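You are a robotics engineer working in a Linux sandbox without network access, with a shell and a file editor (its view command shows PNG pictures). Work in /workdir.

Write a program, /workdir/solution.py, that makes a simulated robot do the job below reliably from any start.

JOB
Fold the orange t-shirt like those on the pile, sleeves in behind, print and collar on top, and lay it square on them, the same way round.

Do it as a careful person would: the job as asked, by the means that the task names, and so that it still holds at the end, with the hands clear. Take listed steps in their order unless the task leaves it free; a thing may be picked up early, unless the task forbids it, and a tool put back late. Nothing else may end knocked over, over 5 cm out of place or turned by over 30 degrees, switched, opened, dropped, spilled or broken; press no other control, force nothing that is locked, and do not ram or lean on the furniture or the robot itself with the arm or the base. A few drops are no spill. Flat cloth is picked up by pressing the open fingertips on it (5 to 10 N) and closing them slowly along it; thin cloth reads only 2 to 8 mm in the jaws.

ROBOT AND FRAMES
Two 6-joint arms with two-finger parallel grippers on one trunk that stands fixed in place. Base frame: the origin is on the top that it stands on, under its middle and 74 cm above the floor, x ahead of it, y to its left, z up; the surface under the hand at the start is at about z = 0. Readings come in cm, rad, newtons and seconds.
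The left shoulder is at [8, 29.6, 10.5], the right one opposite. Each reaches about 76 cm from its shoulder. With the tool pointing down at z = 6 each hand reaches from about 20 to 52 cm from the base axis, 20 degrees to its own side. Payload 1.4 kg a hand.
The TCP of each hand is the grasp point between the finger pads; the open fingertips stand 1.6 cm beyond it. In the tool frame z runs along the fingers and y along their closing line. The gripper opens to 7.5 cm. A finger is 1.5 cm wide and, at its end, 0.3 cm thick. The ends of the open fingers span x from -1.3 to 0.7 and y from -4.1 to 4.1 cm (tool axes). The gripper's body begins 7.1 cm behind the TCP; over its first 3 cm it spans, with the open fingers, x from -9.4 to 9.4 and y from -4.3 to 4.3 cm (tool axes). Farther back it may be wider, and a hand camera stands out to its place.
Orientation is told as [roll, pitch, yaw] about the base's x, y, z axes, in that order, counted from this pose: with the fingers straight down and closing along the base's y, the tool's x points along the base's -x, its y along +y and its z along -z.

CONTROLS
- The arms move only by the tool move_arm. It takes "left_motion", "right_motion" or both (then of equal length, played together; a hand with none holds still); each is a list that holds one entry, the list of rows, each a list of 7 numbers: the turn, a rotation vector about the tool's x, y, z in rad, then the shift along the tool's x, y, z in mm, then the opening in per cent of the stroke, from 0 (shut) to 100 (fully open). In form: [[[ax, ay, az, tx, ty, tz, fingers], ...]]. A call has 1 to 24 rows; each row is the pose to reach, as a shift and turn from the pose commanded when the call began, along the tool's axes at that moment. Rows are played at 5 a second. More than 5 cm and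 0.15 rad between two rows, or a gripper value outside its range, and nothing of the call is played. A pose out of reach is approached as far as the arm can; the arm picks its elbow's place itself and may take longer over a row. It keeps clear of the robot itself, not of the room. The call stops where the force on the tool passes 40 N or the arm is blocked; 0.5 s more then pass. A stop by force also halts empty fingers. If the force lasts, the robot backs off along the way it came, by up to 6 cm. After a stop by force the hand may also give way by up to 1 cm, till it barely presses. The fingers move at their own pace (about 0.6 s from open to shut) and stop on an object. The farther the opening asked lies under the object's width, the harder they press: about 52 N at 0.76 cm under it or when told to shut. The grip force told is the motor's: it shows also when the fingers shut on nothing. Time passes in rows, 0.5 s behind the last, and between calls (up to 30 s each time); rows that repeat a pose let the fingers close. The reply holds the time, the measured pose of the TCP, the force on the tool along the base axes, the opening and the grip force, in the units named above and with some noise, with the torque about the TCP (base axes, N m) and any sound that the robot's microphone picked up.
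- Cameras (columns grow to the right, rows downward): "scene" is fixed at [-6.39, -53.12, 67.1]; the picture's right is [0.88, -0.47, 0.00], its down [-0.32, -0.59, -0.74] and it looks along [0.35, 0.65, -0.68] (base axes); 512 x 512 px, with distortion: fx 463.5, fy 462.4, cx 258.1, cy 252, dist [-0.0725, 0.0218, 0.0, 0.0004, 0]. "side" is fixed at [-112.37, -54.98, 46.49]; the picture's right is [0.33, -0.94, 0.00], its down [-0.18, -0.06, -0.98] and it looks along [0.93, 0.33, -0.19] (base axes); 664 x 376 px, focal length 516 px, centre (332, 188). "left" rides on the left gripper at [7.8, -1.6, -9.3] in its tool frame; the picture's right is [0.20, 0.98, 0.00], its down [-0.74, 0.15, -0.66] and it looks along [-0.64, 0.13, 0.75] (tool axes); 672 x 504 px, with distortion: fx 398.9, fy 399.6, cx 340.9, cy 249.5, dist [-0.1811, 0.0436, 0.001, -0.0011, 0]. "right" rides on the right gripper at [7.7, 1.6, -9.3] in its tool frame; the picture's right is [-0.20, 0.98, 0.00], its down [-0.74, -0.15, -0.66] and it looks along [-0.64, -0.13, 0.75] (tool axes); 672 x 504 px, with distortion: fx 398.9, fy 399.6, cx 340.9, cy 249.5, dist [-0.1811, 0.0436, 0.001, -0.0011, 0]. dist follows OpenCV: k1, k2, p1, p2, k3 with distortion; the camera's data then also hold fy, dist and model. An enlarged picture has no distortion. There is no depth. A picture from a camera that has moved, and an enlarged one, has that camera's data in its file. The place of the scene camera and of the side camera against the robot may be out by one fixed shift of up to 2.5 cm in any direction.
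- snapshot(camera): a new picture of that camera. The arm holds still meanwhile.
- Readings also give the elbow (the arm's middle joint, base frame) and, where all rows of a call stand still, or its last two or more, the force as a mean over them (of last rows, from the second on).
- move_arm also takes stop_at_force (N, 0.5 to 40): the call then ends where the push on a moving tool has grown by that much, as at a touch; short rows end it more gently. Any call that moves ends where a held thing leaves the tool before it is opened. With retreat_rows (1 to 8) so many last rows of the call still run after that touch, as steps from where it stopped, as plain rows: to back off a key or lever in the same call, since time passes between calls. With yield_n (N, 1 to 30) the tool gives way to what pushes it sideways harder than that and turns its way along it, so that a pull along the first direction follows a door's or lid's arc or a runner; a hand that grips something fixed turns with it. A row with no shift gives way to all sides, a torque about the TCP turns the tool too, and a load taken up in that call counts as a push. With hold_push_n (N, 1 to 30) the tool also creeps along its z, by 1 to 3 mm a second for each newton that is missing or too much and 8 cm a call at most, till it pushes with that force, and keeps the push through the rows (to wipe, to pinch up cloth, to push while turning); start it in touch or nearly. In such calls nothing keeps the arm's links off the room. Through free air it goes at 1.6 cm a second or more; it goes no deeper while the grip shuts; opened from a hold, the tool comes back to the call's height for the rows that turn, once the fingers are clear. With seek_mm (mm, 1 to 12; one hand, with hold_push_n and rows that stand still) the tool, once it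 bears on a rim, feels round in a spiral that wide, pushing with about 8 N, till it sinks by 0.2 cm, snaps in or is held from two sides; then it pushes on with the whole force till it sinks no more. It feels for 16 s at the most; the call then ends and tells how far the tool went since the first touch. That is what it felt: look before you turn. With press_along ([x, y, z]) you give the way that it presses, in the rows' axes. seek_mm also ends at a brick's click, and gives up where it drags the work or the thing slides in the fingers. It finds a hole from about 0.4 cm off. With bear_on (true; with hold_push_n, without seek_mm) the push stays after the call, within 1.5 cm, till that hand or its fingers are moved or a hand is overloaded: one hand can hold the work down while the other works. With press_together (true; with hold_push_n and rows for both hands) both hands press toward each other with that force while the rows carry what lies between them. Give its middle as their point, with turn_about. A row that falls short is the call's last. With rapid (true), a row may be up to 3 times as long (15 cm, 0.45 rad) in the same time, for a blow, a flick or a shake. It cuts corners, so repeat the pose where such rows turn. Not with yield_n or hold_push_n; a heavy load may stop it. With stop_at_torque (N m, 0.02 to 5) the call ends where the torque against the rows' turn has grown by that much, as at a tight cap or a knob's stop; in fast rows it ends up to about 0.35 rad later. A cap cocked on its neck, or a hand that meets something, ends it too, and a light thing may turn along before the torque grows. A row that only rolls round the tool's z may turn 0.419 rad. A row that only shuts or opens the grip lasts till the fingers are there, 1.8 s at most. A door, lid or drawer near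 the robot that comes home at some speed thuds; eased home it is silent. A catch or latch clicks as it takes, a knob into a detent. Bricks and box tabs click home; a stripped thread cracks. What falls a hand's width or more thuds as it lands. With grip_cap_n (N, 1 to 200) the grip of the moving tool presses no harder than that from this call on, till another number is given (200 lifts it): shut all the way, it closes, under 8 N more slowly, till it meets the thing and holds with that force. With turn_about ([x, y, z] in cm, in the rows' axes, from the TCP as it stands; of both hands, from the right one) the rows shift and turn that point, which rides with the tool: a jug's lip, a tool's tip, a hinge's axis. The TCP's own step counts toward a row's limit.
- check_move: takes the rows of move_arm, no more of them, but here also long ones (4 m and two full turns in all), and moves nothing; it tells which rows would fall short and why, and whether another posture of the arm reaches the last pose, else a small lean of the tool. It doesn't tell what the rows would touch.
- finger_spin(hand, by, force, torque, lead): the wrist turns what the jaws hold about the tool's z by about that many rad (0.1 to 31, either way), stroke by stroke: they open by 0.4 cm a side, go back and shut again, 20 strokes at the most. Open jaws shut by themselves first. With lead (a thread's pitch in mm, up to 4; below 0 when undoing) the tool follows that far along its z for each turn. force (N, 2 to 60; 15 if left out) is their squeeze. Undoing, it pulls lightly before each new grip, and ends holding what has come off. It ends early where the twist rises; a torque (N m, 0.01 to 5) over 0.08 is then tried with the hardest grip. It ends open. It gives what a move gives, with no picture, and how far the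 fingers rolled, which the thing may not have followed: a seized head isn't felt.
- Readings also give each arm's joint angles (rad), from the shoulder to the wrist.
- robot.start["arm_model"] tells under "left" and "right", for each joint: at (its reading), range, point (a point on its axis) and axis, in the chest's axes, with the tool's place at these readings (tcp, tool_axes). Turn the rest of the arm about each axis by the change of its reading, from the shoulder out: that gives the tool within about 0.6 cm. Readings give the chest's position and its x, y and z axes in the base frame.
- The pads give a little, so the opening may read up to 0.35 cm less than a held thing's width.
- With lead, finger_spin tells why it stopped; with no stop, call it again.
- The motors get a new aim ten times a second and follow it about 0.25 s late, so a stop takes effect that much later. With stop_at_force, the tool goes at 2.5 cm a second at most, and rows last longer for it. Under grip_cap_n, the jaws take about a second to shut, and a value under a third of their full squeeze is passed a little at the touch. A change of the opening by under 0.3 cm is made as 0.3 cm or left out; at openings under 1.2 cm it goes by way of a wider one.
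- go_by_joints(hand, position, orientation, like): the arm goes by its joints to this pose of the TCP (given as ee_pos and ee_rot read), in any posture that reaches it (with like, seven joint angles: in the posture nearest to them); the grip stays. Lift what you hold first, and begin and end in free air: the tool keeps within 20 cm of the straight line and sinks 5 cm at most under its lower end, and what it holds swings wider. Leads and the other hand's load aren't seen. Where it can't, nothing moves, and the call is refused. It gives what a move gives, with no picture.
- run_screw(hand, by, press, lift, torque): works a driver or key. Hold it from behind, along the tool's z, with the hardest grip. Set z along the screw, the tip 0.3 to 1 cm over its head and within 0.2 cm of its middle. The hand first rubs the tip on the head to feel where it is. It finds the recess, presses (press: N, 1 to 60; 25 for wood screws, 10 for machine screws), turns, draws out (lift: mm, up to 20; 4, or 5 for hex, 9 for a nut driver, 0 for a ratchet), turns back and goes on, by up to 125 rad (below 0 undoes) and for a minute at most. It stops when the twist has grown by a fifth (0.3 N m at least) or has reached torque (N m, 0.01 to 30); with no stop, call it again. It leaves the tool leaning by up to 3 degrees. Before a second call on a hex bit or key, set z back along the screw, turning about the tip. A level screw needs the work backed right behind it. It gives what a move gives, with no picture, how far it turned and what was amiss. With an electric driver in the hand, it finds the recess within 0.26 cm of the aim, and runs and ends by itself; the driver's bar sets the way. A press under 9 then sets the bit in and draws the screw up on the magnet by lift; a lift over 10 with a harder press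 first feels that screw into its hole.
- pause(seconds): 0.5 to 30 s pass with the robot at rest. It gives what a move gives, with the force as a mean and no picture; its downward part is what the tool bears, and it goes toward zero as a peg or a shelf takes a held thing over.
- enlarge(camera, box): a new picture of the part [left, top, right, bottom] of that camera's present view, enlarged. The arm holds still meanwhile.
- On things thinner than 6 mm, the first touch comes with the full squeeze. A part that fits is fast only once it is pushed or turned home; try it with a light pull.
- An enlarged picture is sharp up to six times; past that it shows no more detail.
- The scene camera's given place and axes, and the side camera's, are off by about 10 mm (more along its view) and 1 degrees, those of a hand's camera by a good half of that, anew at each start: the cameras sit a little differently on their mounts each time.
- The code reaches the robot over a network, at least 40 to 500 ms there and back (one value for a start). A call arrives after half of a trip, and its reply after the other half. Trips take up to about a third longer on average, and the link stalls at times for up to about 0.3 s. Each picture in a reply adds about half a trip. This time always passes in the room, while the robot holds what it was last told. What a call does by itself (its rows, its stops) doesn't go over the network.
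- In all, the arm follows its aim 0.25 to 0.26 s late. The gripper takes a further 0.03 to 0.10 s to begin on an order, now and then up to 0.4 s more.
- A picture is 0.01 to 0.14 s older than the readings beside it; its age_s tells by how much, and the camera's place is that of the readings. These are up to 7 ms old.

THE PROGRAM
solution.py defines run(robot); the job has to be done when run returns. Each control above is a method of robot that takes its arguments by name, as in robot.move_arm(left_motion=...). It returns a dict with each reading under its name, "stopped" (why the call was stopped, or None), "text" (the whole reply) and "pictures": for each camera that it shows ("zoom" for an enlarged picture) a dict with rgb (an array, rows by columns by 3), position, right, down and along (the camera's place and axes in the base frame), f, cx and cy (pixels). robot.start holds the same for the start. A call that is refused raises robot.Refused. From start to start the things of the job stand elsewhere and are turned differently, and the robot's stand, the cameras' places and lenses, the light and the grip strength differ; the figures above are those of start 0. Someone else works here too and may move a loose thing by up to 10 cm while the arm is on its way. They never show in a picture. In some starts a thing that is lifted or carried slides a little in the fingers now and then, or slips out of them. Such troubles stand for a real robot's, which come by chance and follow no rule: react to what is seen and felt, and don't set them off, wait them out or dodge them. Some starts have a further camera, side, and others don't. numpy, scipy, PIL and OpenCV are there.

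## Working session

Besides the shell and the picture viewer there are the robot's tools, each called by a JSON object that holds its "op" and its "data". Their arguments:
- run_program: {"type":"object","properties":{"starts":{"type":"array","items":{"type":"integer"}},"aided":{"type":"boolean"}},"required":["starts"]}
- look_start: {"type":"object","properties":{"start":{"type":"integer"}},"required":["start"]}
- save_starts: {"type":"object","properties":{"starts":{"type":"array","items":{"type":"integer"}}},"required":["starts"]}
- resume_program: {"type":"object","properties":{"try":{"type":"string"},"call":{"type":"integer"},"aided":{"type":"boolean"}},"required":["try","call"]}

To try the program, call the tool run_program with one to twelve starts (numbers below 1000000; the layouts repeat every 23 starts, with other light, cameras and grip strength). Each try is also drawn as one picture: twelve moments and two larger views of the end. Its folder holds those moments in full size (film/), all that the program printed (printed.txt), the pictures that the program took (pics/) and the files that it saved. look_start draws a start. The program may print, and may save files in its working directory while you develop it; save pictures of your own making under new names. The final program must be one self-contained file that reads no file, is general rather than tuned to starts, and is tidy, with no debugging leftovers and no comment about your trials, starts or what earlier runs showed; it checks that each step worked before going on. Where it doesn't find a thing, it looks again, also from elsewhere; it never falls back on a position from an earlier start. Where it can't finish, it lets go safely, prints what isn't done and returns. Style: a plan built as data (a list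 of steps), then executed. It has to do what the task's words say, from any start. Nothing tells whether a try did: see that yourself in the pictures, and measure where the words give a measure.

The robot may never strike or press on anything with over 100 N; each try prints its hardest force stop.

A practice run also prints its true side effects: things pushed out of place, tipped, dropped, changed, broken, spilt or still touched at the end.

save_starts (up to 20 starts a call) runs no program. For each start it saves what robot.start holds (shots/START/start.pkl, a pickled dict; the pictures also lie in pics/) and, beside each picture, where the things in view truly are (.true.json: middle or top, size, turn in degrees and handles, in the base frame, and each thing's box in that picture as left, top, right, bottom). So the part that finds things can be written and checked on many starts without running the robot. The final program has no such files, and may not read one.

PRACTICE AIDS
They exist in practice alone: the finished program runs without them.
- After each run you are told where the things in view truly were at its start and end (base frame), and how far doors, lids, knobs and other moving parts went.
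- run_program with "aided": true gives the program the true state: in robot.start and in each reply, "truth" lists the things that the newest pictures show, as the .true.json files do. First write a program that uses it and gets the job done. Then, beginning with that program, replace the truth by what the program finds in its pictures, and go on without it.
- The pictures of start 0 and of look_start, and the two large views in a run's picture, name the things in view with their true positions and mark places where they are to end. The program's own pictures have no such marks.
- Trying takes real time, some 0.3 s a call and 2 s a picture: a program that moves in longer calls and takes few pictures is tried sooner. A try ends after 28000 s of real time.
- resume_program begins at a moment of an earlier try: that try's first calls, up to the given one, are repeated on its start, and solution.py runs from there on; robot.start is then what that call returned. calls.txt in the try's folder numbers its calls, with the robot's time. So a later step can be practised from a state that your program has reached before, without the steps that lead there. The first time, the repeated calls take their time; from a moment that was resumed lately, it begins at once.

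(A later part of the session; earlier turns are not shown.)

```bash
cd /workdir && cat src/pa_steps.py
```

```text
# ---------------------------------------------------------------- the steps
# A step proposes moves, the best first. Each is given as its sets of grips, the points that the
# shirt should cover after it, and what is known of the job once it has been made.

class Job:
    """The robot, and what is known of the room and the shirt."""

    def __init__(self, robot):
        self.room = Room()
        self.arms = Arms(robot, self.room)
        self.eyes = Eyes(robot, self.arms)
        self.random = np.random.default_rng(0)
        self.free_place, self.last_held = np.array([25.0, 0.0]), np.array([[25.0, 0.0]])
        self.shirt = self.form = self.shape = self.width = self.places = self.hands = self.packet = None
        self.tries = self.untangled = self.laid = 0
        self.side_on_top, self.kept, self.height, self.balked = False, False, 0.4, []

    def explore(self):
        middle = survey(self.arms, self.eyes)
        self.choose_places()
        self.look(ring(middle, 16.0))

    def choose_places(self):
        """Measure the pile, and find the places beside it where the shirt can be spread and folded."""
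        self.find_pile_again()
        self.width = self.width or self.room.pile.size[0] - 1.5
        places = sorted(((*place, hands) for hands in (HANDS, HANDS[::-1]) for place in placements(
            lambda shape: spread_cost(self.room, shape, self.width, hands), self.random)), key=lambda place: place[0])
        self.places, self.hands = [place for place in places if place[0] < places[0][0] + 16.0], places[0][2]
        self.free_place = places[0][1].on_table([-3, LENGTH / 2])

    def find_pile_again(self, beside=None):
        pile = self.room.pile
        for margin in (0.0, 14.0):
            views = self.eyes.close_ups(Pile(pile.centre, pile.collar, pile.size + margin, pile.top))
            found = find_pile(views, Grid(pile.centre, 30, 0.25), pile.top, beside)
            if found and (not self.width or np.abs(found.size - pile.size).max() < 1.0):
                self.room.pile = found
                return

    def look(self, expected):
        """See how the shirt lies: where it is expected, else anywhere on the table, else on the pile."""
        for points in () if self.packet else (expected, ring(self.free_place, 36.0)):
            with contextlib.suppress(Failure):
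                self.shirt = self.eyes.outline(points, self.height)
                if has_moved(self.room.pile, self.shirt.views):
                    self.choose_places()
                    self.shirt = self.eyes.outline(points, self.height)
                return
        pile = self.room.pile
        shift = self.shape.origin - square_on(pile, self.packet.size).origin if self.packet else np.zeros(2)
        stack = Pile(pile.centre + shift / 2, pile.collar, pile.size + np.abs(pile.axes @ shift) + 1.0, pile.top + 1.3)
        self.shirt = Outline(self.eyes.close_ups(stack), Grid(stack.centre, 32, 0.25), None, stack.top)

    def moves(self, proposals):
        """The proposals that are possible, as moves, but for those that take hold where it went wrong twice."""
        for options, covered, known in proposals:
            move = possible(self.room, options)
            if move and all(sum(np.linalg.norm(grip.point - point) < 3.0 for point in self.balked) < 2
                            for grip in move.grips.values()):
                yield move, covered, known

    def attempt(self, proposals):
        """Make the first move that is possible and look at the outcome; tell whether there was one."""
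        for move, covered, known in self.moves(proposals):
            try:
                self.last_held = perform(self.arms, move)
                vars(self).update(known, balked=[])
            except NoWay:
                continue
            except Failure as failure:
                print(f"A move had to be broken off: {failure}.")
                self.balked = self.balked[-6:] + [grip.point for grip in move.grips.values()]
                with contextlib.suppress(Failure):
                    let_go(self.arms, self.free_place)
                covered = self.shirt.rim[::25]
            self.look(covered)
            return True
        return False


def string_out(job):
    """Draw the shirt out by one of its ends."""
    shirt, room = job.shirt, job.room
    ends = sorted((point for _, point in shirt.corners()[:7]),
                  key=lambda point: job.random.normal() - np.linalg.norm(point - shirt.centre)
                  - 0.3 * np.linalg.norm(point - job.last_held, axis=1).min())
    height = room.pile.top if shirt.height > room.pile.top else 0.0
    for end in room.pile.centre + job.random.uniform(-5.0, 5.0, (3, 2)) @ room.pile.axes if height else ends:
        for hand in sorted(HANDS, key=lambda hand: room.strain(hand, end)):
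            def cost(goal):
                return (lay_out_cost(room, goal, [hand], 0.0, 48.0)
                        + pair_awkwardness(room, goal.on_table([[2, 0], [-3, 0]]), goal.on_table([[-49, 4], [-49, -4]])))

            for _, goal in placements(cost, job.random, count=2):
                yield lay_out({hand: end_grip(shirt, end, height)}, goal, [45.0]), goal.on_table(box(18, -52, 4)[:, ::-1]), {}


def stretch(job):
    """Lay the shirt out by two points of its rim that lie far apart, so that what hung down can be taken next.

    That leads to its sleeves' ends and then to a diagonal, whose sleeve should be in the hand that suits the work place."""
    room, shirt = job.room, job.shirt
    corners = [(min(angle, 1.3), point, np.linalg.norm(point - job.last_held, axis=1) < 8.0)
               for angle, point in shirt.corners()[:7]]
    choices = []
    for first, second in itertools.permutations(corners, 2):
        ends, span, kept = dict(zip(job.hands, (first[1], second[1]))), np.linalg.norm(first[1] - second[1]), first[2] | second[2]
        stale = (first[2].any() and second[2].any()) or (job.untangled > 3 and (kept & job.kept).any())
        if span > 22 and room.awkwardness(ends["left"][None], ends["right"][None]) < 40:
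            choices.append((span + 4.0 * (first[0] + second[0]) + 3.0 * second[2].any() - 19.0 * stale
                            + job.random.normal(), span, ends, kept))
    for _, span, ends, kept in sorted(choices, key=lambda choice: -choice[0])[:6]:
        span = np.clip(span + 3.0, 42.0, 51.0)

        def cost(goal):
            far = (goal.on_table([[-1, sign * span / 2], [-31, sign * 12]]) for sign in (-1, 1))
            return lay_out_cost(room, goal, job.hands, span, 35.0) + 0.7 * room.awkwardness(**dict(zip(job.hands, far)))

        for _, goal in placements(cost, job.random, count=2):
            yield (lay_out({hand: end_grip(shirt, end) for hand, end in ends.items()}, goal, [34.5, 34.5], span, 56.0),
                   goal.on_table(box(52, -38, 4)[:, ::-1]), {"kept": kept})


def lay_by_side(job, side):
    """Lay the shirt out at a work place by the hem and the shoulder of one side, which folds that side in.

    The side falls onto the shirt's upper face if the shirt is turned over on the way. A place loses favour with each use."""
    for grips, on_line in fold_line_grips(job.shirt, side, job.width):
        for _, goal, hands in sorted(job.places, key=lambda place: place[0] + 3.0 * (place[1].sense == side.sense)):
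            line = Placement(goal.on_table([job.width / 2, FOLD_LINE_MIDDLE]), goal.collar, goal.sense)
            on_top = on_line and goal.sense != side.sense
            places = [(cost + 0.7 * (on_top and place is goal), place, pair) for cost, place, pair in job.places]
            yield (lay_out(dict(zip(hands, grips)), line, FOLD_LINE_DROPS, FOLD_LINE_SPAN, 44.5 if on_line else 49.0, 6.0),
                   goal.on_table(half_open(job.width)), {"side_on_top": on_top, "places": places})


def fetch(job, pair):
    """Draw the shirt over the table till the hands can take it at a point of its hem and one of its shoulder."""
    room, shirt = job.room, job.shirt
    shape = Placement(shirt.centre, 0.0, 1)
    rim = [point for _, point in shirt.corners()[:4]]
    while len(rim) < 9:
        rim.append(shirt.rim[np.linalg.norm(shirt.rim[:, None] - rim, axis=-1).min(1).argmax()])
    handles = np.array([[*shape.on_shirt(point), *shape.axes @ shirt.inward(point)] for point in rim])

    def cost(goal):
        ends = [goal.on_table(shape.on_shirt(point) + 2.0 * heading(np.arange(3) * 2.1)) for point in pair]
        return (np.min([room.awkwardness(**dict(zip(hands, ends))) for hands in {place[2] for place in job.places}], 0)
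                + room.overlap(goal.on_table(handles[:, :2])))

    for held, goal in drags(room, shape, handles, cost, job.random, 0.3):
        if cost(goal) < 0.5 * cost(shape) and effort(room, drag(shape, held, goal)) < 2 * SMOOTH_SLIDE:
            yield drag(shape, held, goal), goal.on_table(1.1 * handles[:, :2])


UNTANGLING = [string_out] * 2 + [stretch] * 4


def spread(job):
    """Untangle the shirt till one of its sides lies open, and lay it out by that."""
    if job.packet:
        job.packet = None
        job.look(ring(job.room.pile.centre, 24.0))
    loose = {"height": 0.4, "side_on_top": False}
    if job.shirt.height > job.room.pile.top:
        yield from ((*proposal[:2], {**loose, "laid": 0, "untangled": 1}) for proposal in string_out(job))
        return
    least = np.interp(job.laid, [0, 1, 2, 3, 7, 8], [0.58, 0.63, 0.7, 0.75, 0.8, 1.0])
    sides = [(score, side) for score, side in open_sides(job.shirt) if score > least]
    for _, side in sides:
        for options, covered, known in lay_by_side(job, side):
            yield options, covered, {**loose, **known, "laid": job.laid + 1, "untangled": max(job.untangled, 3), "kept": False}
    for score, side in sides:
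        if score > 0.68:
            for proposal in fetch(job, [grip.point for grip in next(fold_line_grips(job.shirt, side, job.width))[0]]):
                yield *proposal, {**loose, "laid": job.laid + 0.5}
    first = job.untangled if job.shirt.area > 550 or job.untangled < 3 else 0
    for index in (first % len(UNTANGLING), 2 * (UNTANGLING[first % len(UNTANGLING)] is string_out)):
        for options, covered, known in UNTANGLING[index](job):
            yield options, covered, {**loose, **known, "laid": 0, "untangled": index + 1}


def here_or_elsewhere(job, next_move, easy, covered, handles, cost, care):
    """The next move where the cloth lies, or first a slide by two of some handles to where it comes more easily."""
    room, form, handles = job.room, job.form, np.array(handles, float)
    handles[:, :2] = [form.shape.on_shirt(job.shirt.nearest(point)) for point in form.shape.on_table(handles[:, :2])]

    def effort_at(place):
        return effort(room, next_move(Form(place, form.size, place.on_table(form.shape.on_shirt(np.array(form.handles)))))[0])

    def way(place, other):
        return np.linalg.norm(place.on_table(handles[:, :2]) - other.on_table(handles[:, :2]), axis=-1).mean(-1)

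    def overlap(place):
        return room.overlap(place.on_table(covered))

    least, target = effort_at(form.shape) - 0.6, None
    for _, place in placements(lambda place: cost(place) + overlap(place) + 0.25 * way(place, form.shape), job.random, form.shape, 24):
        if least < easy + 1.5 * job.tries:
            break
        value = effort_at(place) + 0.1 * overlap(place)
        if value < least:
            least, target = value, place
    if target:
        for pair, goal in drags(room, form.shape, handles, lambda goal: 3.0 * way(goal, target) + overlap(goal), job.random, care):
            slide = drag(form.shape, pair, goal)
            if way(goal, target) < 0.85 * way(form.shape, target) and effort(room, slide) < SMOOTH_SLIDE:
                yield slide, goal.on_table(covered + 0.15 * (covered - covered.mean(0))), {"shape": goal}
    yield next_move(form)


def fold_side(job):
    def fold(form):
        lines = job.width / 2 + 0.6 * (job.width / 2 - form.size)
        return side_fold(form.shape, lines, form.handles), form.shape.on_table(box(25, -2, 49)), {"laid": 0, "untangled": 0}

    handles = [[job.width / 2, 4, -1, 0], [job.width / 2, 39, -1, 0], [0, 0, 0, 1], [-11, 0, 0, 1],
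               [-16.5, 12, 1, 0], [-9, 45.5, 0.4, -1], [-19, 40.5, 0.5, -0.9]]
    return here_or_elsewhere(job, fold, 2.6, half_open(job.width), handles,
                             lambda goal: pair_awkwardness(job.room, *free_tracks(goal, job.width)), 2.0)


def fold_in_half(job):
    width, length = job.form.size

    def fold(strip):
        packet = folded(strip.shape, length)
        return (half_fold(strip.shape, length, strip.handles), packet.on_table(box(27, -3, 27)),
                {"shape": packet, "height": 1.3, "untangled": 0})

    handles = [[sign * width / 2, up, -sign, 0] for up in (4, length - 7) for sign in (-1, 1)]
    return here_or_elsewhere(job, fold, 2.0, box(width, 0, length), handles, lambda goal: strip_cost(job.room, goal, width), 1.0)


def deliver(job):
    packet, size = job.form.shape, job.form.size
    job.find_pile_again(as_pile(packet, size, 2.0))
    pile = job.room.pile
    handles = [[sign * (size[0] / 2 - 0.8 * way), up, -sign, way] for up, way in ((0, 2), (PACKET_HOLD, 0)) for sign in (-1, 1)]
    for shortfall in (0.0, 1.5, 3.0):
        goal = landing(pile, size, shortfall * unit(job.free_place - pile.centre))

        def carry(form):
            return (delivery(form.shape, form.handles, goal, pile.top, 5.2 if job.balked else 4.8), None,
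                    {"packet": job.form, "shape": goal, "tries": 0})

        yield from here_or_elsewhere(job, carry, 3.0, box(size[0], 0, size[1]), handles,
                                     lambda place: packet_cost(job.room, place, size[0]), 1.0)


NUDGE_HANDLES = [(sign * out, up, -sign * across, along) for sign in (-1, 1) for out, up, across, along in (
    (0.25, 0.0, 0, 1), (0.5, 0.15, 1, 0), (0.5, 0.33, 1, 0), (0.5, 0.5, 1, 0), (0.5, 0.65, 1, 0), (0.5, 0.8, 1, -0.2))]


def nudges(packet, size, pile):
    """Pulls at one point of the packet's rim, first those that bring all its corners nearest to the pile's."""
    goal, middle, gyration = square_on(pile, size), np.array([0, size[1] / 2]), 0.4 * size.mean()
    wanted = np.r_[goal.on_table(middle) - packet.on_table(middle), gyration * wrap(goal.collar - packet.collar)]
    pulls = []
    for (out, up, *inward), aslant in itertools.product(NUDGE_HANDLES, (0.7, 1.3)):
        handle = size * [out, up]
        lever = (handle - middle) @ packet.axes / gyration
        effect = np.array([[1, 0], [0, 1], [-lever[1], lever[0]]])
        ways = heading(bearing(lever) + np.array([-aslant, aslant])).T
        shares, left_over = optimize.nnls(effect @ ways, wanted)
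        if left_over < 0.8 * np.linalg.norm(wanted):
            pulls.append((left_over + aslant, np.r_[handle, inward], effect @ ways @ shares))
    for _, handle, motion in sorted(pulls, key=lambda pull: pull[0]):
        collar = packet.collar + motion[2] / gyration
        moved = Placement(packet.on_table(middle) + motion[:2] - middle[1] * heading(collar), collar, packet.sense)
        yield drag(packet, handle[None], moved, pile.top), None, {"shape": moved}


def square_up(job):
    return nudges(job.form.shape, job.form.size, job.room.pile)


def is_half_open(job):
    return as_half_open(job.shirt, job.width) if job.side_on_top else None


def is_strip(job):
    return as_strip(job.shirt, job.shape, job.width)


def is_packet(job):
    return None if job.shirt.height > job.room.pile.top else as_packet(job.shirt, job.shape, job.room.pile.size + BULK)


def is_stacked(job):
    return as_stacked(job.shirt, job.shape, job.packet, job.room.pile) if job.packet else None


def is_square(job):
    """The packet if it is smooth, has the pile's size and edges, and is not worth another pull."""
    form, pile = is_stacked(job), job.room.pile
    if not form:
        return None

    def miss(size):
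        return np.abs((form.handles - square_on(pile, size).on_table(CORNERS * size)) @ pile.axes.T).max()

    collar = at_height(form.shape.on_table(form.marks[1]), pile.top + 2.5)
    overhang = pile.distance(job.shirt.rim_at([1.0, pile.top - 1.0, pile.top + 1.5])).min(0).max()
    if (crease_area(job.shirt.views, form.shape, form.size, collar) > MOST_CREASES
            or max(miss(pile.size + BULK), np.abs(form.size - pile.size - BULK).max(), overhang - 0.5) > 2.3):
        return None
    askew = miss(form.size) > 1.3 + 0.4 * job.tries
    return None if askew and any(job.moves(nudges(form.shape, form.size, pile))) else form
```

```bash
cd /workdir && cat src/p7_grip.py src/p8_moves.py
```

```text
# ---------------------------------------------------------------- handling cloth

PINCH_FORCE, EMPTY_WIDTH, TAUT_LAG = 4.0, 0.11, 3.0


def stop(place, height, turn=0.0, lean=(0.0, 0.0), give=0.3, speed=15.0):
    """A point on the fingertips' path.

    The tool has turned about the vertical by `turn` and its fingers lean by the level vector `lean`.
    The hands may stray by about `give` cm together, and they get there at `speed` cm/s."""
    return np.array([*place[:2], height, turn, *lean, give, speed])


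def upright(axes):
    """The tool's axes with the fingers swung straight down."""
    swing = unit(np.cross(axes[:, 2], -UP) + 1e-9) * np.arccos(np.clip(-axes[2, 2], -1, 1))
    return Rotation.from_rotvec(swing).as_matrix() @ axes


class Route:
    """Joint angles that take one or both hands along paths of stops, clear of the room and each other.

    The `grain` is a level direction in what they hold, which should not tip more than the stops say."""

    def __init__(self, room, paths, starts, axes, grain=np.zeros(3)):
        self.room, self.hands, self.axes = room, list(paths), axes
        stops = np.stack([[stop(tip[:2], tip[2])] + list(paths[hand])
                          for hand in paths for tip in tip_of(hand, starts[hand])[:1]], 1)
        steps = np.diff(stops, axis=0)
        counts = np.maximum(np.linalg.norm(steps[..., :3], axis=-1) / 6, np.abs(steps[..., 3]) / 0.3).max(1).astype(int) + 1
        stages = np.array([start + step * (index + 1) / count
                           for start, step, count in zip(stops, steps, counts) for index in range(count)])
        self.aims, self.speeds = stages[..., :3], np.repeat(stops[1:, 0, 7], counts)
        self.give = np.minimum(stages[:, 0, 6:7], [99.0, 99.0, 1.5])
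        leans = Rotation.from_rotvec(np.cross(at_height(stages[..., 4:6], 0.0), UP).reshape(-1, 3)).as_matrix()
        self.wishes = leans.reshape(len(stages), -1, 3, 3) @ spin(2, stages[..., 3]) @ [axes[hand] for hand in paths]
        self.grains = [(grain @ pose_of(hand, starts[hand])[1], grain @ axes[hand]) for hand in paths]
        first = np.array([starts[hand] for hand in paths])
        yaws = np.unwrap(bearing(np.concatenate([stops[:1], stages])[..., :2] - [ARM_BASE[hand] for hand in paths]), axis=0)
        joints = np.tile(first, (len(stages), 1, 1))
        joints[..., 0] += yaws[1:] - yaws[0]
        joints[..., 5] = np.clip(joints[..., 5] + yaws[1:] - yaws[0] - stages[..., 3], -1.9, 1.9)
        for index, side in enumerate(SIDE[hand] for hand in paths):
            behind = (self.aims[:, index, :2] * [1, side] < 0).all(1) & (stops[0, index, 0] > 0)
            joints[behind, index] = ROUND_MAST_JOINTS * [side, 1, 1, 1, side, side]
        for _ in range(3):
            joints = self.improve(first, joints)
            position, _, leeway = self.measure(joints)
            halfway = self.measure(joints - np.diff(joints, axis=0, prepend=first[None]) / 2)[2].min(1)
            self.possible = leeway.min() > -0.8 and halfway.min() > -1.3 and np.abs(position).max() < 3.5
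            if halfway.min() > min(leeway.min() - 0.5, -1.3):
                break
            leap = joints[max(halfway.argmin() - 4, 0):halfway.argmin() + 3]
            leap[:] = np.linspace(leap[0], leap[-1], len(leap))
        self.ways = {hand: joints[:, index] for index, hand in enumerate(paths)}
        ends = np.array([pose_of(hand, way[-1])[1] for hand, way in self.ways.items()])
        twists = Rotation.from_matrix(np.swapaxes(self.wishes[-1], 1, 2) @ ends).as_rotvec()[:, 2]
        self.cost = (self.misfits(joints) ** 2).sum(-1).mean() / 10 + 0.45 * (twists ** 2).sum() / self.give[-1, 0]

    def measure(self, joints):
        """For each stage: the misses in position and in turn, both weighted, and the leeways in cm."""
        tips, balls, turn, leeway = [], [], [], []
        for index, hand in enumerate(self.hands):
            own, wishes, (held, level) = joints[..., index, :], self.wishes[:, index], self.grains[index]
            tip, axes = tip_of(hand, own)
            tips.append(tip)
            balls.append(balls_of(hand, own, 1.0))
            dip = (axes @ held - wishes @ level)[..., 2:] * (self.give[:, :1] < 1.5)
            turn += [3.0 * (axes - wishes)[..., 1], 2.0 * (axes - wishes)[..., 2], 4.0 * dip]
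            leeway += [self.room.leeway(balls[-1]),
                       50 * (np.minimum(own - JOINT_LOW[hand], JOINT_HIGH[hand] - own) - 0.07)]
        misses = [tip - self.aims[:, index] for index, tip in enumerate(tips)]
        position = [miss / self.give for miss in misses]
        if len(tips) == 2:
            span = np.linalg.norm(self.aims[:, 0] - self.aims[:, 1], axis=-1)
            position += [(misses[0] - misses[1]) / self.give,
                         (np.linalg.norm(tips[0] - tips[1], axis=-1) - span)[..., None] / 0.2]
            leeway += [gaps(own, RADII, other, RADII) - 2.0 for own, other in (balls, balls[::-1])]
        return [np.concatenate(part, -1) for part in (position, turn, leeway)]

    def misfits(self, joints):
        position, turn, leeway = self.measure(joints)
        return np.concatenate([position, turn, 2.0 * soft_excess(0.7 - leeway, 0.6)], -1)

    def improve(self, first, joints):
        """Damped Gauss-Newton steps on the misfits and on the joints' motion from stage to stage."""
        count, size = len(joints), first.size
        probes = 1e-4 * np.eye(size + 1, size, -1).reshape(-1, 1, *first.shape)
        weights = np.tile(4.0 * TRAVEL_WEIGHTS, len(first))
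        motion = np.kron(np.eye(count) - np.eye(count, k=-1), np.diag(weights))
        for damping in np.geomspace(10, 300, 28):
            misfits = self.misfits(joints + probes)
            slopes = np.swapaxes(misfits[1:] - misfits[0], 0, 1) / 1e-4
            moved = (np.diff(joints, axis=0, prepend=first[None]).reshape(count, size) * weights).ravel()
            matrix = linalg.block_diag(*(slopes @ np.swapaxes(slopes, 1, 2) + damping * np.eye(size)))
            step = np.linalg.solve(matrix + motion.T @ motion, (slopes @ misfits[0][..., None]).ravel() + moved @ motion)
            step = step.reshape(joints.shape)
            joints = joints - step / np.maximum(np.abs(step).max(-1, keepdims=True) * np.sqrt(damping), 1)
        return joints


class Grip:
    """A pinch at the cloth's edge that takes in `bite` cm of it, the path to take it along, and the way to leave it."""

    def __init__(self, edge, inward, path=(), away=(0.0, 0.0), bite=2.8, slack=0.3, opening=4.0, height=0.0, tilt=0.0,
                 advance=0.35, thickness=EMPTY_WIDTH):
        self.inward, self.path, self.away = unit(inward), path, np.array(away)
        self.slack, self.opening, self.height, self.tilt, self.thickness = slack, opening, height, tilt, thickness
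        self.advance = advance * opening
        self.point, self.widest, self.grain = edge + (bite - opening / 2) * self.inward, None, np.zeros(3)

    def postures(self, hand, room, half_turn):
        """Ways to set both fingertips down, as joint angles high, low, down and shut, with their costs."""
        turns, leans = (values.ravel() for values in np.meshgrid(np.linspace(-1, 1, 5), np.radians(np.arange(-48, 49, 4))))
        yaws = bearing(self.inward) + turns * self.slack + (half_turn - 0.5) * np.pi
        axes = (spin(2, yaws) @ spin(0, (1 - 2 * half_turn) * self.tilt) @ spin(1, leans) @ TOOL_DOWN)[:, None]
        tips = at_height(self.point + np.outer([0, 0, self.advance], self.inward), self.height + np.array([4.0, 0, 0]))
        joints, slack = joints_for(hand, tips - FINGER_BEYOND * axes[..., 2], axes)
        fingers = self.point + np.outer([-0.5, 0.5], self.opening * self.inward)
        good = (slack.min(1) > 0.07) & (self.height > 1.0 or room.clearance(fingers).min() > 1.5)
        joints = np.clip([[2.2, -1.2, 0], *np.eye(3)] @ joints[good], JOINT_LOW[hand] + 0.07, JOINT_HIGH[hand] - 0.07)
        crowding = room.crowding(balls_of(hand, joints[:, ::2], self.opening)).max(-1, initial=0)
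        path = np.array([stop(self.point, 0.0)] + self.path)
        yaws = np.unwrap(bearing(path[:, :2] - ARM_BASE[hand]))
        rolls = joints[:, 2, 5:] + yaws - yaws[0] - path[:, 3]
        cost = (2.0 * leans[good] ** 2 + 0.4 * turns[good] ** 2 + 1.5 * crowding
                + (0.05 * rolls ** 2 + 2.0 * np.maximum(np.abs(rolls) - 1.6, 0) ** 2).max(1, initial=0))
        best = [index for index in np.argsort(cost) if crowding[index] < 0.8][:50]
        return joints[best], cost[best]


def pinch_choices(room, grips):
    """For grips given by hand, the best postures for each way round of the tools, as (cost, postures by hand)."""
    for pair in itertools.product(*([grip.postures(hand, room, half) for half in (0, 1)] for hand, grip in grips.items())):
        ways, costs = zip(*pair)
        cost = costs[0]
        if len(grips) == 2:
            first, second = (balls_of(hand, way[:, ::3], grips[hand].opening) for hand, way in zip(grips, ways))
            crowding = arms_crowding(first[:, None], second[None], 4.0).max(-1, initial=0)
            cost = np.where(crowding < 4.0, costs[0][:, None] + costs[1] + 0.15 * crowding, np.inf)
        if np.isfinite(cost).any():
            picks = np.unravel_index(cost.argmin(), cost.shape)
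            yield cost.min(), {hand: way[pick] for hand, way, pick in zip(grips, ways, picks)}


class Move:
    """The best way to take one of several sets of grips, each given by hand, along their paths."""

    def __init__(self, room, options, tries=5):
        choices = sorted(((cost, postures, grips) for grips in options for cost, postures in pinch_choices(room, grips)),
                         key=lambda choice: choice[0])
        self.cost = np.inf
        for cost, postures, grips in choices[:tries]:
            if cost > (self.cost + choices[0][0]) / 2 - 0.15:
                break
            route = Route(room, {hand: grip.path for hand, grip in grips.items()},
                          {hand: way[3] + (way[1] - way[2]) / 2 for hand, way in postures.items()},
                          {hand: upright(pose_of(hand, way[3])[1]) for hand, way in postures.items()},
                          next(iter(grips.values())).grain)
            if route.possible and cost + route.cost < self.cost:
                self.cost, self.grips, self.postures, self.route = cost + route.cost, grips, postures, route
        if not np.isfinite(self.cost):
            raise Failure("the arms do not reach or have no room for the move")


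def possible(room, options):
    """The move for some sets of grips, if there is one."""
    try:
        return Move(room, options)
    except Failure:
        return None


def effort(room, options):
    move = possible(room, options)
    return move.cost if move else np.inf


def pinch(arms, move):
    """Press the open fingertips on the cloth, close them slowly along it and lift them a little."""
    grips, ways = move.grips, move.postures

    def pressing(hand, joints, force):
        return joints + push_offset(hand, joints, -force * UP)

    arms.travel({hand: ways[hand][0] if hand in grips else
                 arms.parking(hand, balls_of(other, np.concatenate([ways[other], move.route.ways[other]])), RADII + 4.0)
                 for hand, other in OTHER.items()}, {hand: grip.opening for hand, grip in grips.items()})
    arms.play({hand: [way[1]] for hand, way in ways.items()})
    arms.trim(grips)
    arms.play({hand: [way[2], pressing(hand, way[2], PINCH_FORCE)] for hand, way in ways.items()}, 8.0)
    for rows in (7, 3, 3):
        with contextlib.suppress(Slip):
            arms.play({hand: [pressing(hand, way[3], PINCH_FORCE + 2)] for hand, way in ways.items()},
                      openings=dict.fromkeys(grips, 0.0), rows=rows)
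            break
    arms.play({hand: [way[3], way[3] + (way[1] - way[2]) / 2] for hand, way in ways.items()})
    if any(arms.width(hand) < grip.thickness for hand, grip in grips.items()):
        raise Failure("a pinch took too little cloth")


def go_along(arms, paths, axes):
    """Take hands along paths from where they are, with their turns counted from some axes."""
    route = Route(arms.room, paths, arms.joints, axes)
    arms.play(route.ways, route.speeds)


def go_taut(arms, move, widest):
    """Go to the paths' second stops, part the hands till the cloth holds them back, and go on at that span."""
    paths = np.array([grip.path for grip in move.grips.values()])
    middle, axes = paths[..., :3].mean(0), move.route.axes

    def apart(pose):
        return np.linalg.norm(pose("left")[0] - pose("right")[0])

    def go(stops, spans):
        paths[:, stops, :3] = middle[stops] + np.reshape(spans, (-1, 1)) / 2 * unit(paths[:, stops, :3] - middle[stops])
        go_along(arms, dict(zip(move.grips, paths[:, stops])), axes)

    span = min(apart(arms.pose) + 5.0, widest)
    go([0, 1], [span - 4.0, span])
    axes = {hand: spin(2, paths[0, 1, 3]) @ axes[hand] for hand in axes}
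    paths[..., 3] = 0.0
    while span < widest and span - apart(arms.measured) < TAUT_LAG:
        span = min(apart(arms.measured) + TAUT_LAG + 2.0, widest)
        go([1], span)
    go(slice(2, None), apart(arms.measured) + np.r_[np.full(paths.shape[1] - 4, 1.0), 0.3, -0.3])


def release(arms, ways):
    """Open the fingers a little and draw them out of the cloth: backward, along a level way for each hand, and then up."""
    with contextlib.suppress(Failure):
        arms.play({}, openings={hand: np.clip(4.5 * arms.width(hand), 2.5, 4.2) for hand in ways})
    paths = {}
    for hand, way in ways.items():
        tip, axes = arms.pose(hand)
        out = tip + 4.0 * unit(at_height(3.0 * way, 0.0) - axes[:, 2])
        paths[hand] = [stop(place, place[2], give=give, speed=12) for place, give in ((out, 0.5), (out + 5 * UP, 2.0))]
    with contextlib.suppress(Failure):
        go_along(arms, paths, {hand: arms.pose(hand)[1] for hand in ways})


def perform(arms, move):
    """Make a move, and tell where the hands let go."""
    pinch(arms, move)
    widest = next(iter(move.grips.values())).widest
    if widest:
        go_taut(arms, move, widest)
    else:
        arms.play(move.route.ways, move.route.speeds)
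    places = np.array([arms.measured(hand)[0][:2] for hand in move.grips])
    release(arms, {hand: grip.away for hand, grip in move.grips.items()})
    return places


def let_go(arms, place):
    """Lower whatever is held up onto a free place of the table, and take the hands off it."""
    tips = {hand: arms.pose(hand)[0] for hand in HANDS if arms.opening[hand] < STROKE - 0.5}
    if any(tip[2] > 10 and EMPTY_WIDTH < arms.width(hand) < 2.0 for hand, tip in tips.items()):
        middle, paths = np.mean(list(tips.values()), 0), {}
        for hand, tip in tips.items():
            goal = at_height(place, 0.0) + 13.0 * unit(tip - middle + 1e-6 * UP)
            paths[hand] = [stop(goal, tip[2], give=4), stop(goal, 8.0, give=4)]
        go_along(arms, paths, {hand: upright(arms.pose(hand)[1]) for hand in tips})
    if tips:
        release(arms, dict.fromkeys(tips, np.zeros(2)))


# ---------------------------------------------------------------- the moves of folding
# Each gives sets of grips to choose from. The side that is folded first is the one at positive "out".

BITE, SMOOTH_SLIDE, HALF_FOLD_HEIGHT = 2.8, 2.2, 8.0
FOLD_LINE_MIDDLE, FOLD_LINE_SPAN, FOLD_LINE_DROPS = 22.3, 40.5, (26.0, 36.5)


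def either_way(grips):
    return [dict(zip(hands, grips)) for hands in (HANDS, HANDS[::-1])]


def end_grip(shirt, end, height=0.0):
    return Grip(end, shirt.inward(end), bite=3.2, slack=0.8, opening=4.5, height=height, advance=0.02 if height else 0.35)


def fold_line_grips(shirt, side, width):
    """Pairs of grips at the hem and the shoulder of a side, each with whether both lie on its fold line."""
    corner, (out, up) = side_ends(shirt, side)[0], side.axes

    def ridge(edge, inward):
        return Grip(shirt.nearest(edge) + 2.5 * inward, -out, bite=2.0, slack=0.5, advance=0.02)

    shoulder = ridge(side.on_table([width / 2 + 0.2, 45.0]), -up)
    hem = [corner - distance * out for distance in (HEM_CORNER[0] + 0.8 - width / 2, 13.0)]
    if all(np.linalg.norm(shirt.nearest(point) - point) < 0.6 + 0.2 * np.linalg.norm(point - corner) for point in hem):
        yield (ridge(hem[0], up), shoulder), True
    yield (Grip(corner, shirt.inward(corner) + up, bite=3.0, slack=0.7), shoulder), False


def lay_out(grips, goal, drops, span=0.0, widest=None, trail=0.0):
    """Hang cloth up by one or two grips, given by hand, and lay it down toward a line.

    Under each grip it hangs down by one of the drops; two hands draw it taut, to the widest span at most.
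    Its lower end trails some way over the table."""
    points, top = [grip.point for grip in grips.values()], max(drops)
    turn = wrap(goal.collar - bearing(points[-1] - points[0])) if span else 0.0
    grips = {hand: copy.copy(grip) for hand, grip in grips.items()}
    for grip, up, drop in zip(grips.values(), (-span / 2, span / 2), drops):
        grip.widest = widest
        grip.path = [stop(grip.point, 12 + 6 * grip.height, give=3, speed=18)] + [
            stop(goal.on_table([out, up]), z, turn, lean * goal.axes[0], give, speed) for out, z, lean, give, speed in (
                (6 - drop, top + 7, 0, 5, 25), (-5.5 - drop, top + 3.5 - trail, -0.2, 2.0, 15),
                (-2 - min(drop, 0.68 * top), 0.68 * top, -0.3, 1.5, 18),
                (-4.5, 9, -0.5, 1.0, 20), (-1.2, 4, -0.7, 1.0, 13), (-1.2, 1.5, -0.8, 0.7, 12))]
    return [grips]


def folding(edge, inward, start, goal, land, splay=np.zeros(2), highest=99.0):
    """The grip that folds cloth over without pulling at the rest of it; the pinch ends as its mirror image."""
    back, top = unit(start - goal), min(0.425 * (np.linalg.norm(start - goal) + land), highest)
    turn, behind = -2 * wrap(bearing(inward) - bearing(-back)), inward - 2 * (inward @ back) * back
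    return Grip(edge, inward, [stop(start, 2.5, speed=10),
                               stop(start - top * back, top, 0.35 * turn, splay, 0.9, 16),
                               stop(goal + (top - land) * back, top, 0.65 * turn, splay + 0.2 * behind, 0.5, 12),
                               stop(goal, land, turn, splay + 0.45 * behind, 0.3, 12)], -behind)


def side_fold(shape, folds, corners):
    """Take the hem corner and the sleeve's end of the side that is still out, draw it smooth and fold it in."""
    def grip(corner, smooth, shift, slant, aside):
        held = mirrored(smooth) + [0, aside] + BITE * heading(slant)
        return folding(corner + aside * shape.axes[1], heading(slant) @ shape.axes,
                       shape.on_table(held), shape.on_table(mirrored(held) + shift), 1.3)

    hems = [grip(corners[0], HEM_CORNER - [0.3, -0.3], [-0.9 - 2 * folds[0], -0.4], slant, 3.0 * (0.8 - slant))
            for slant in (0.15, 0.7)]
    sleeves = [grip(corners[1], SLEEVE_END - [1.0, 0.7], [-1.7 - 2 * folds[1], 0.6], slant, 0.0) for slant in (0.1, -0.6)]
    return [option for grips in itertools.product(hems, sleeves) for option in either_way(grips)]


def half_fold(strip, length, corners):
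    """Take a strip's shoulders and lay them on its hem, by a way so low that the sleeves cannot swing out."""
    def grip(corner, sign, slant):
        way = -np.array([sign * np.sin(slant), np.cos(slant)])
        edge = strip.on_shirt(corner) + 3.0 * (0.8 - slant) * np.array([-0.92 * sign, 0.4])
        held = edge + BITE * way
        return folding(strip.on_table(edge), way @ strip.axes, strip.on_table(held),
                       strip.on_table([held[0] + 0.5 * sign, length - held[1] - 2.5]), 2.0, -0.4 * sign * strip.axes[0],
                       HALF_FOLD_HEIGHT)

    choices = [[grip(corner, sign, slant) for slant in (0.2, 0.75)] for corner, sign in zip(corners, (-1, 1))]
    return [option for grips in itertools.product(*choices) for option in either_way(grips)]


def folded(strip, length=LENGTH):
    """The axes of the packet that a strip becomes: from the middle of its fold, out to its left."""
    return Placement(strip.on_table([0, length / 2]), strip.collar + np.pi, -1)


def packet_grip(edge, inward, path, away, bite, height):
    """The grip that takes all layers of a packet at its side."""
    return Grip(edge, inward, path, away, bite, 0.3, bite + 1.5, height + 0.3, 0.08 if height else 0.12, thickness=0.45)


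def part_way(shape, goal, pivot, share):
    """The placement at some share of the way to another, for which a point of the shirt goes straight."""
    collar = shape.collar + share * wrap(goal.collar - shape.collar)
    place = (1 - share) * shape.on_table(pivot) + share * goal.on_table(pivot)
    return Placement(Placement(place, collar, shape.sense).on_table(-pivot), collar, shape.sense)


def drag(shape, handles, goal, height=0.0):
    """Slide flat cloth to another place by handles: points of its rim, with the way into the cloth."""
    turn, middle, grips = wrap(goal.collar - shape.collar), handles[:, :2].mean(0), []
    for handle in handles:
        inward, path = unit(handle[2:]), []
        for share, z in ((0.15, 1.8), (0.4, 2.0), (0.7, 2.0), (0.95, 1.8), (1.0, 0.6)):
            path.append(stop(part_way(shape, goal, middle, share).on_table(handle[:2] + (3.0 if height else 2.2) * inward),
                             1.15 * height + z, share * turn, speed=10))
        hold = shape.on_table(handle[:2]), inward @ shape.axes, path, -(0.3 if height else 1.0) * inward @ goal.axes
        grips.append(packet_grip(*hold, 4.0, height) if height else Grip(*hold, slack=0.5))
    return either_way(grips)


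def delivery(packet, corners, goal, top, bite):
    """Take all layers of a packet near its open corners, hang it up and lay it down from its fold on."""
    turn, grips = wrap(goal.collar - packet.collar), {}
    for hand, corner in zip(HANDS, corners):
        inward = unit(np.array([-SIDE[hand], -0.2]))
        (out, hang), splay = packet.on_shirt(corner) + (bite - 1.0) * inward, -0.4 * SIDE[hand]
        path = [stop(packet.on_table([out, share * hang]), z, 0, [splay, lean] @ packet.axes, give, 12)
                for share, z, lean, give in ((0.9, 0.4 * hang, 0.1, 1), (0.6, 0.85 * hang, 0.3, 2), (0.4, hang + 5, 0.4, 4))]
        for middle in (PASSAGE * [1, np.sign(goal.origin[1])] if goal.origin[0] < PASSAGE[1, 0]
                       else [(packet.on_table([0, 0.4 * hang]) + goal.origin) / 2]):
            halfway = Placement(middle, packet.collar + turn / 2, packet.sense)
            path.append(stop(halfway.on_table([out, 0]), top + hang + 5, turn / 2, [splay, 0.4] @ halfway.axes, 6, 16))
        path += [stop(goal.on_table([out, up]), top + z, turn, [splay, lean] @ goal.axes, give, speed)
                 for up, z, lean, give, speed in (
                     (1.0, hang + 4, 0.4, 2, 16), (2.5, hang - 1, 0.4, 0.6, 7), (0.55 * hang, 0.65 * hang, 0.4, 0.6, 10),
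                     (0.9 * hang, 0.35 * hang, 0.4, 0.6, 10), (hang + 1.0, 3.0, 0.3, 0.5, 8), (hang + 0.8, 1.2, 0.2, 0.5, 8))]
        grips[hand] = packet_grip(corner, inward @ packet.axes, path, -inward @ goal.axes, bite, 0.0)
        grips[hand].grain = at_height(packet.axes[1], 0.0)
    return [grips]
```

```bash
cd /workdir && cat src/p6_shape.py src/pb_plan.py; grep -n "HAND_MARGINS" src/p*.py
```

```text
# ---------------------------------------------------------------- the shirt's shape
# Points of the shirt are given as (out from its middle line, up from its hem).

HEM_CORNER, ARMPIT, CUFF_END, SLEEVE_END, NECK = np.array(
    [[16.5, 0.0], [16.5, 28.3], [20.6, 27.2], [26.6, 36.0], [5.5, 47.0]])
HALF_PATTERN = np.array([[0.0, 0.0], HEM_CORNER, ARMPIT, CUFF_END, SLEEVE_END, [15.5, 42.6], NECK, [0.0, 46.2]])
LENGTH = NECK[1]
PACKET_HOLD = LENGTH / 2 - 4.9
MOST_CREASES = 3.5
BULK = np.array([0.5, 0.9])


def mirrored(points):
    return np.array(points, float) * [-1, 1]


def box(width, low, high):
    """Points all over a rectangle that lies along the middle line."""
    return np.array([[out, up] for out in np.linspace(-width / 2, width / 2, 2 + int(width / 9))
                     for up in np.linspace(low, high, 2 + int((high - low) / 4))])


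def along_edges(corners):
    """Points a cm apart along an open polygon, and its outward normals there."""
    points, normals = [], []
    for start, end in zip(corners, corners[1:]):
        count = round(np.linalg.norm(end - start))
        points += [start + (end - start) * (step + 0.5) / count for step in range(count)]
        normals += [unit(end - start)[::-1] * [1, -1]] * count
    return np.array(points), np.array(normals)


PATTERN, PATTERN_NORMALS = (np.concatenate([half, half[::-1] * [-1, 1]]) for half in along_edges(HALF_PATTERN))


class Placement:
    """Where the shirt's own axes lie on the table; `sense` tells on which side "out" is."""

    def __init__(self, origin, collar, sense):
        self.origin, self.collar, self.sense = np.asarray(origin, float), collar, sense
        self.axes = np.stack([heading(collar - sense * np.pi / 2), heading(collar)], -2)

    def on_table(self, points):
        points = np.asarray(points, float)
        return (self.origin[..., None, :] if points.ndim > 1 else self.origin) + points @ self.axes

    def on_shirt(self, points):
        return (points[..., :2] - self.origin) @ self.axes.T


def agreement(shirt, placement, chosen, tolerance):
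    """How well the chosen points of the pattern lie on the shirt's rim: up to 1, and under 0 off the cloth."""
    grid = shirt.grid
    cells = np.clip(np.rint((placement.on_table(PATTERN[chosen]) - grid.corner) / grid.cell), 0, len(shirt.depth) - 1)
    cells = tuple(np.moveaxis(cells.astype(int), -1, 0))
    facing = (shirt.outward[cells] * (PATTERN_NORMALS[chosen] @ placement.axes)).sum(-1)
    depth = shirt.depth[cells]
    return np.exp(-0.5 * (depth / tolerance) ** 2) * np.maximum(facing, 0) ** 3 - np.clip(-0.4 - depth / 5, 0, 1)


def fit_pattern(shirt, weights, tolerance=1.3):
    """The placements in which the weighted part of the pattern fits the rim, as (score, placement)."""
    chosen = weights > 0
    pivot, random = np.average(PATTERN, 0, weights), np.random.default_rng(0)

    def placed(poses):
        turned = Placement(np.zeros(2), poses[..., 2], poses[..., 3]).on_table(pivot)
        return Placement(poses[..., :2] - turned, poses[..., 2], poses[..., 3])

    def score(poses, tolerance):
        return agreement(shirt, placed(poses), chosen, tolerance) @ weights[chosen] / weights.sum()

    rim = shirt.rim[::int(1.3 / shirt.grid.cell)]
    poses = np.concatenate([np.c_[rim + Placement((0, 0), collar, sense).on_table(pivot - anchor),
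                                  np.tile([collar, sense], (len(rim), 1))]
                            for anchor in (HEM_CORNER, ARMPIT) for sense in (1, -1)
                            for collar in np.radians(np.arange(-180, 180, 6))])
    poses, fits = poses[np.argsort(-score(poses, 2.0))[:400]], []
    while len(poses) and len(fits) < 6:
        best = poses[0]
        poses = poses[(np.linalg.norm(poses[:, :2] - best[:2], axis=1) + 20 * np.abs(wrap(poses[:, 2] - best[2])) > 8)
                      | (poses[:, 3] != best[3])]
        for spread in np.geomspace(1.2, 0.08, 9):
            tries = best + spread * random.normal(size=(100, 4)) * [1, 1, 0.06, 0] * (np.arange(100) > 0)[:, None]
            best = tries[score(tries, tolerance).argmax()]
        fits.append((score(best, tolerance), placed(best)))
    return sorted(fits, key=lambda fit: -fit[0])


CORNERS = np.array([[-0.5, 0.0], [0.5, 0.0], [0.5, 1.0], [-0.5, 1.0]])
FREE_WEIGHTS = 1.0 * (PATTERN[:, 0] > -7.5)
HEMLESS_WEIGHTS = FREE_WEIGHTS * (PATTERN[:, 1] > 1.0)
SLEEVELESS_WEIGHTS = FREE_WEIGHTS * (PATTERN[:, 0] < 16.6) * np.where(PATTERN[:, 1] > 30.0, 1.5, 1.0)


def side_ends(shirt, side):
    """The hem corner and the sleeve's end of the side at positive "out"."""
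    return [shirt.tip(side.on_table(corner), way @ side.axes)
            for corner, way in ((HEM_CORNER, [1.0, -1.0]), (SLEEVE_END, [1.0, 0.2]))]


def open_sides(shirt):
    """The placements whose side at positive "out" lies open from the hem to the neck, as (score, placement)."""
    fits = [(score - 0.02 * max(np.linalg.norm(side.on_shirt(side_ends(shirt, side)[0]) - HEM_CORNER) - 3.0, 0), side)
            for weights in (HEMLESS_WEIGHTS, SLEEVELESS_WEIGHTS) for score, side in fit_pattern(shirt, weights)[:3]]
    sides = []
    for score, side in sorted(fits, key=lambda fit: -fit[0]):
        if score > 0.58 and all(side.sense != other.sense and abs(wrap(side.collar - other.collar)) < 0.6 for _, other in sides):
            sides.append((score, side))
    return sides


class Form:
    """A stage of the folding as it was measured: its axes, its size, the points to take it by and its marks."""

    def __init__(self, shape, size, handles, marks=None):
        self.shape, self.size, self.handles, self.marks = shape, size, handles, marks


def as_pile(shape, size, top):
    return Pile(shape.on_table([0, size[1] / 2]), shape.collar, size, top)


def as_half_open(shirt, width):
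    """The shirt if it lies flat on its face with one side folded in; its size is the fold's "out" at both ends."""
    score, side = fit_pattern(shirt, 0.25 * FREE_WEIGHTS + SLEEVELESS_WEIGHTS)[0]
    ends = side_ends(shirt, side)
    shape = Placement(side.origin, side.collar, -side.sense)
    out, up = shape.on_shirt(shirt.free_rim).T
    on_fold = (out > 3) & (up > 4) & (up < 39)
    if score < 0.83 or on_fold.sum() < 20 or shirt.print_area > 2.5:
        return None
    if (np.linalg.norm(side.on_shirt(np.array(ends)) - [HEM_CORNER, SLEEVE_END], axis=1) > [2.5, 7.0]).any():
        return None
    line = np.polyfit(up[on_fold], out[on_fold], 1)
    folds = np.polyval(line, [HEM_CORNER[1], SLEEVE_END[1]])
    bulge = np.abs(out - np.polyval(line, up))[on_fold].max()
    if bulge > 1.5 or (np.abs(folds - width / 2) > [2.5, 2.0]).any() or np.ptp(folds) > 2.9:
        return None
    return Form(shape, folds, ends)


def as_rectangle(shirt, like, size, tolerance):
    """The placement and the size of the shirt if it is a rectangle of about some size."""
    shape, seen = shirt.rectangle(like)
    beyond = (np.abs(shape.on_shirt(shirt.free_rim) - [0, seen[1] / 2]) - seen / 2).max(initial=0)
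    if (np.abs(seen - size) > tolerance).any() or shirt.area < 0.88 * seen.prod() or beyond > min(tolerance):
        return None, None
    return shape, seen


def as_strip(shirt, like, width):
    """The shirt if both its sides are folded in, to be taken by its shoulders."""
    shape, size = as_rectangle(shirt, like, [width, LENGTH - 0.7], [2.2, 2.5])
    if not shape or shirt.print_area > 6.0:
        return None
    return Form(shape, size, [shirt.tip(shape.on_table([sign * size[0] / 2, size[1] - 2.0]), [0.75 * sign, 0.65] @ shape.axes)
                              for sign in (-1, 1)])


def sticking_out(shirt, shape, size):
    """How far anything stands out at a rectangle's sides, counted from where most of each side lies."""
    out, up = shape.on_shirt(shirt.rim).T
    midway = np.abs(up - size[1] / 2) < size[1] / 2 - 3.0
    return max((sign * shape.on_shirt(shirt.free_rim)[:, 0]).max(initial=0) - np.median(sign * out[midway & (sign * out > 0)])
               for sign in (-1, 1))


def as_packet(shirt, like, size):
    """The shirt if it is smooth and folded up with its print and collar on top, to be taken at both sides."""
    shape, size = as_rectangle(shirt, like, size, [1.9, 1.7])
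    marks = find_marks(shirt.views, shape, shirt.height + 1.2) if shape else None
    if marks is None or np.abs(shape.on_shirt(marks)[:, 0]).max() > 2.1:
        return None
    if sticking_out(shirt, shape, size) > 1.2 or crease_area(shirt.views, shape, size, marks[1]) > MOST_CREASES:
        return None
    handles = [shirt.nearest(shape.on_table([sign * (size[0] / 2 + 1.0), PACKET_HOLD])) for sign in (1, -1)]
    return Form(shape, size, handles, shape.on_shirt(marks))


def as_stacked(stack, like, packet, pile):
    """The packet, known by its size and its marks, if it lies in shape on the pile. Its handles are its corners."""
    marks = find_marks(stack.views, like, stack.height + 1.2)
    if marks is None:
        return None
    off_pile = pile.distance(stack.rim_at([1.0, pile.top - 1.0])[:, ::4]).min(0)
    rim = stack.rim_at([pile.top - 0.5, pile.top + 1.5])[:, ::4]

    def guessed(guess):
        """The axes and the size for a place, a turn, and how far the sides, the fold and the open end have grown out."""
        shape = Placement(guess[:2] - guess[4] * heading(guess[2]), guess[2], -1)
        return shape, packet.size + [2 * guess[3], guess[4] + guess[5]]

    def misfits(guess):
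        top = as_pile(*guessed(guess), pile.top)
        return np.r_[0.25 * np.minimum(top.distance(rim).min(0), off_pile),
                     (Placement(guess[:2], guess[2], -1).on_table(packet.marks) - marks[:, :2]).ravel(),
                     guess[3:] * [1.5, 1.0, 1.0]]

    start = [*(marks[0, :2] - packet.marks[0] @ like.axes), like.collar, 0.0, 0.0, 0.0]
    fit = optimize.least_squares(misfits, start, loss="soft_l1", f_scale=0.4)
    shape, size = guessed(fit.x)
    as_stacked.info = (4 * fit.fun[:-7].max(), fit.fun[-7:-3], size, crease_area(stack.views, shape, size, marks[1]))
    if fit.fun[:-7].max() > 0.25 * 2.1 or np.abs(fit.fun[-7:-3]).max() > 2.0:
        return None
    return Form(shape, size, shape.on_table(CORNERS * size), shape.on_shirt(marks))


# ---------------------------------------------------------------- the plan

Step = collections.namedtuple("Step", "name propose check tries")
PLAN = [
    Step("spread the shirt on its face and fold one side in", spread, is_half_open, 80),
    Step("fold its other side in", fold_side, is_strip, 4),
    Step("fold its collar over onto its hem", fold_in_half, is_packet, 6),
    Step("lay it on the pile", deliver, is_stacked, 6),
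    Step("set it square on the pile", square_up, is_square, 6),
]
MOST_MOVES = 150


def holds(job, step):
    form = step.check(job)
    if form:
        job.form, job.shape = form, form.shape
    return bool(form)


def steps_done(job, plan, before):
    """How many steps of the plan the shirt now shows to be done."""
    done = before
    while done < len(plan) and holds(job, plan[done]):
        done += 1
    while 0 < done <= before and not holds(job, plan[done - 1]):
        done -= 1
    return done


def execute(job, plan):
    """Work through the plan, yielding how many of its steps are done.

    After each move the shirt is looked at, twice if work seems undone, and the work goes on from the last step
    whose outcome holds. A step that makes no headway sends it back to the beginning."""
    done = 0
    for _ in range(MOST_MOVES):
        before = done
        if job.tries < plan[done].tries and job.attempt(plan[done].propose(job)):
            done = steps_done(job, plan, before)
            if done < before:
                job.look(job.shirt.rim[::25])
                done = steps_done(job, plan, before)
        elif done:
            done, job.laid = 0, 99
        else:
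            raise Failure("no move is left to try")
        job.tries = job.tries + 1 if done == before else 0
        yield done
        if done == len(plan):
            return
    raise Failure("too many moves did not work")


def run(robot):
    job, done = Job(robot), 0
    try:
        job.explore()
        for done in execute(job, PLAN):
            pass
        print("The shirt is folded and lies square on the pile.")
    except (Failure, robot.Refused) as failure:
        with contextlib.suppress(Failure, robot.Refused):
            let_go(job.arms, job.free_place)
        print(f"Stopped, as {failure}. Not done: {'; '.join(step.name for step in PLAN[done:])}.")
src/p1_body.py:41:WRIST_BALL, HAND_MARGINS = 8, np.array([2.0] * 11 + [3.2, 2.0])
src/p2_motion.py:78:            gaps(balls[..., hand, :], RADII[hand], balls[..., -5:, :], RADII[-5:]) - HAND_MARGINS,
```

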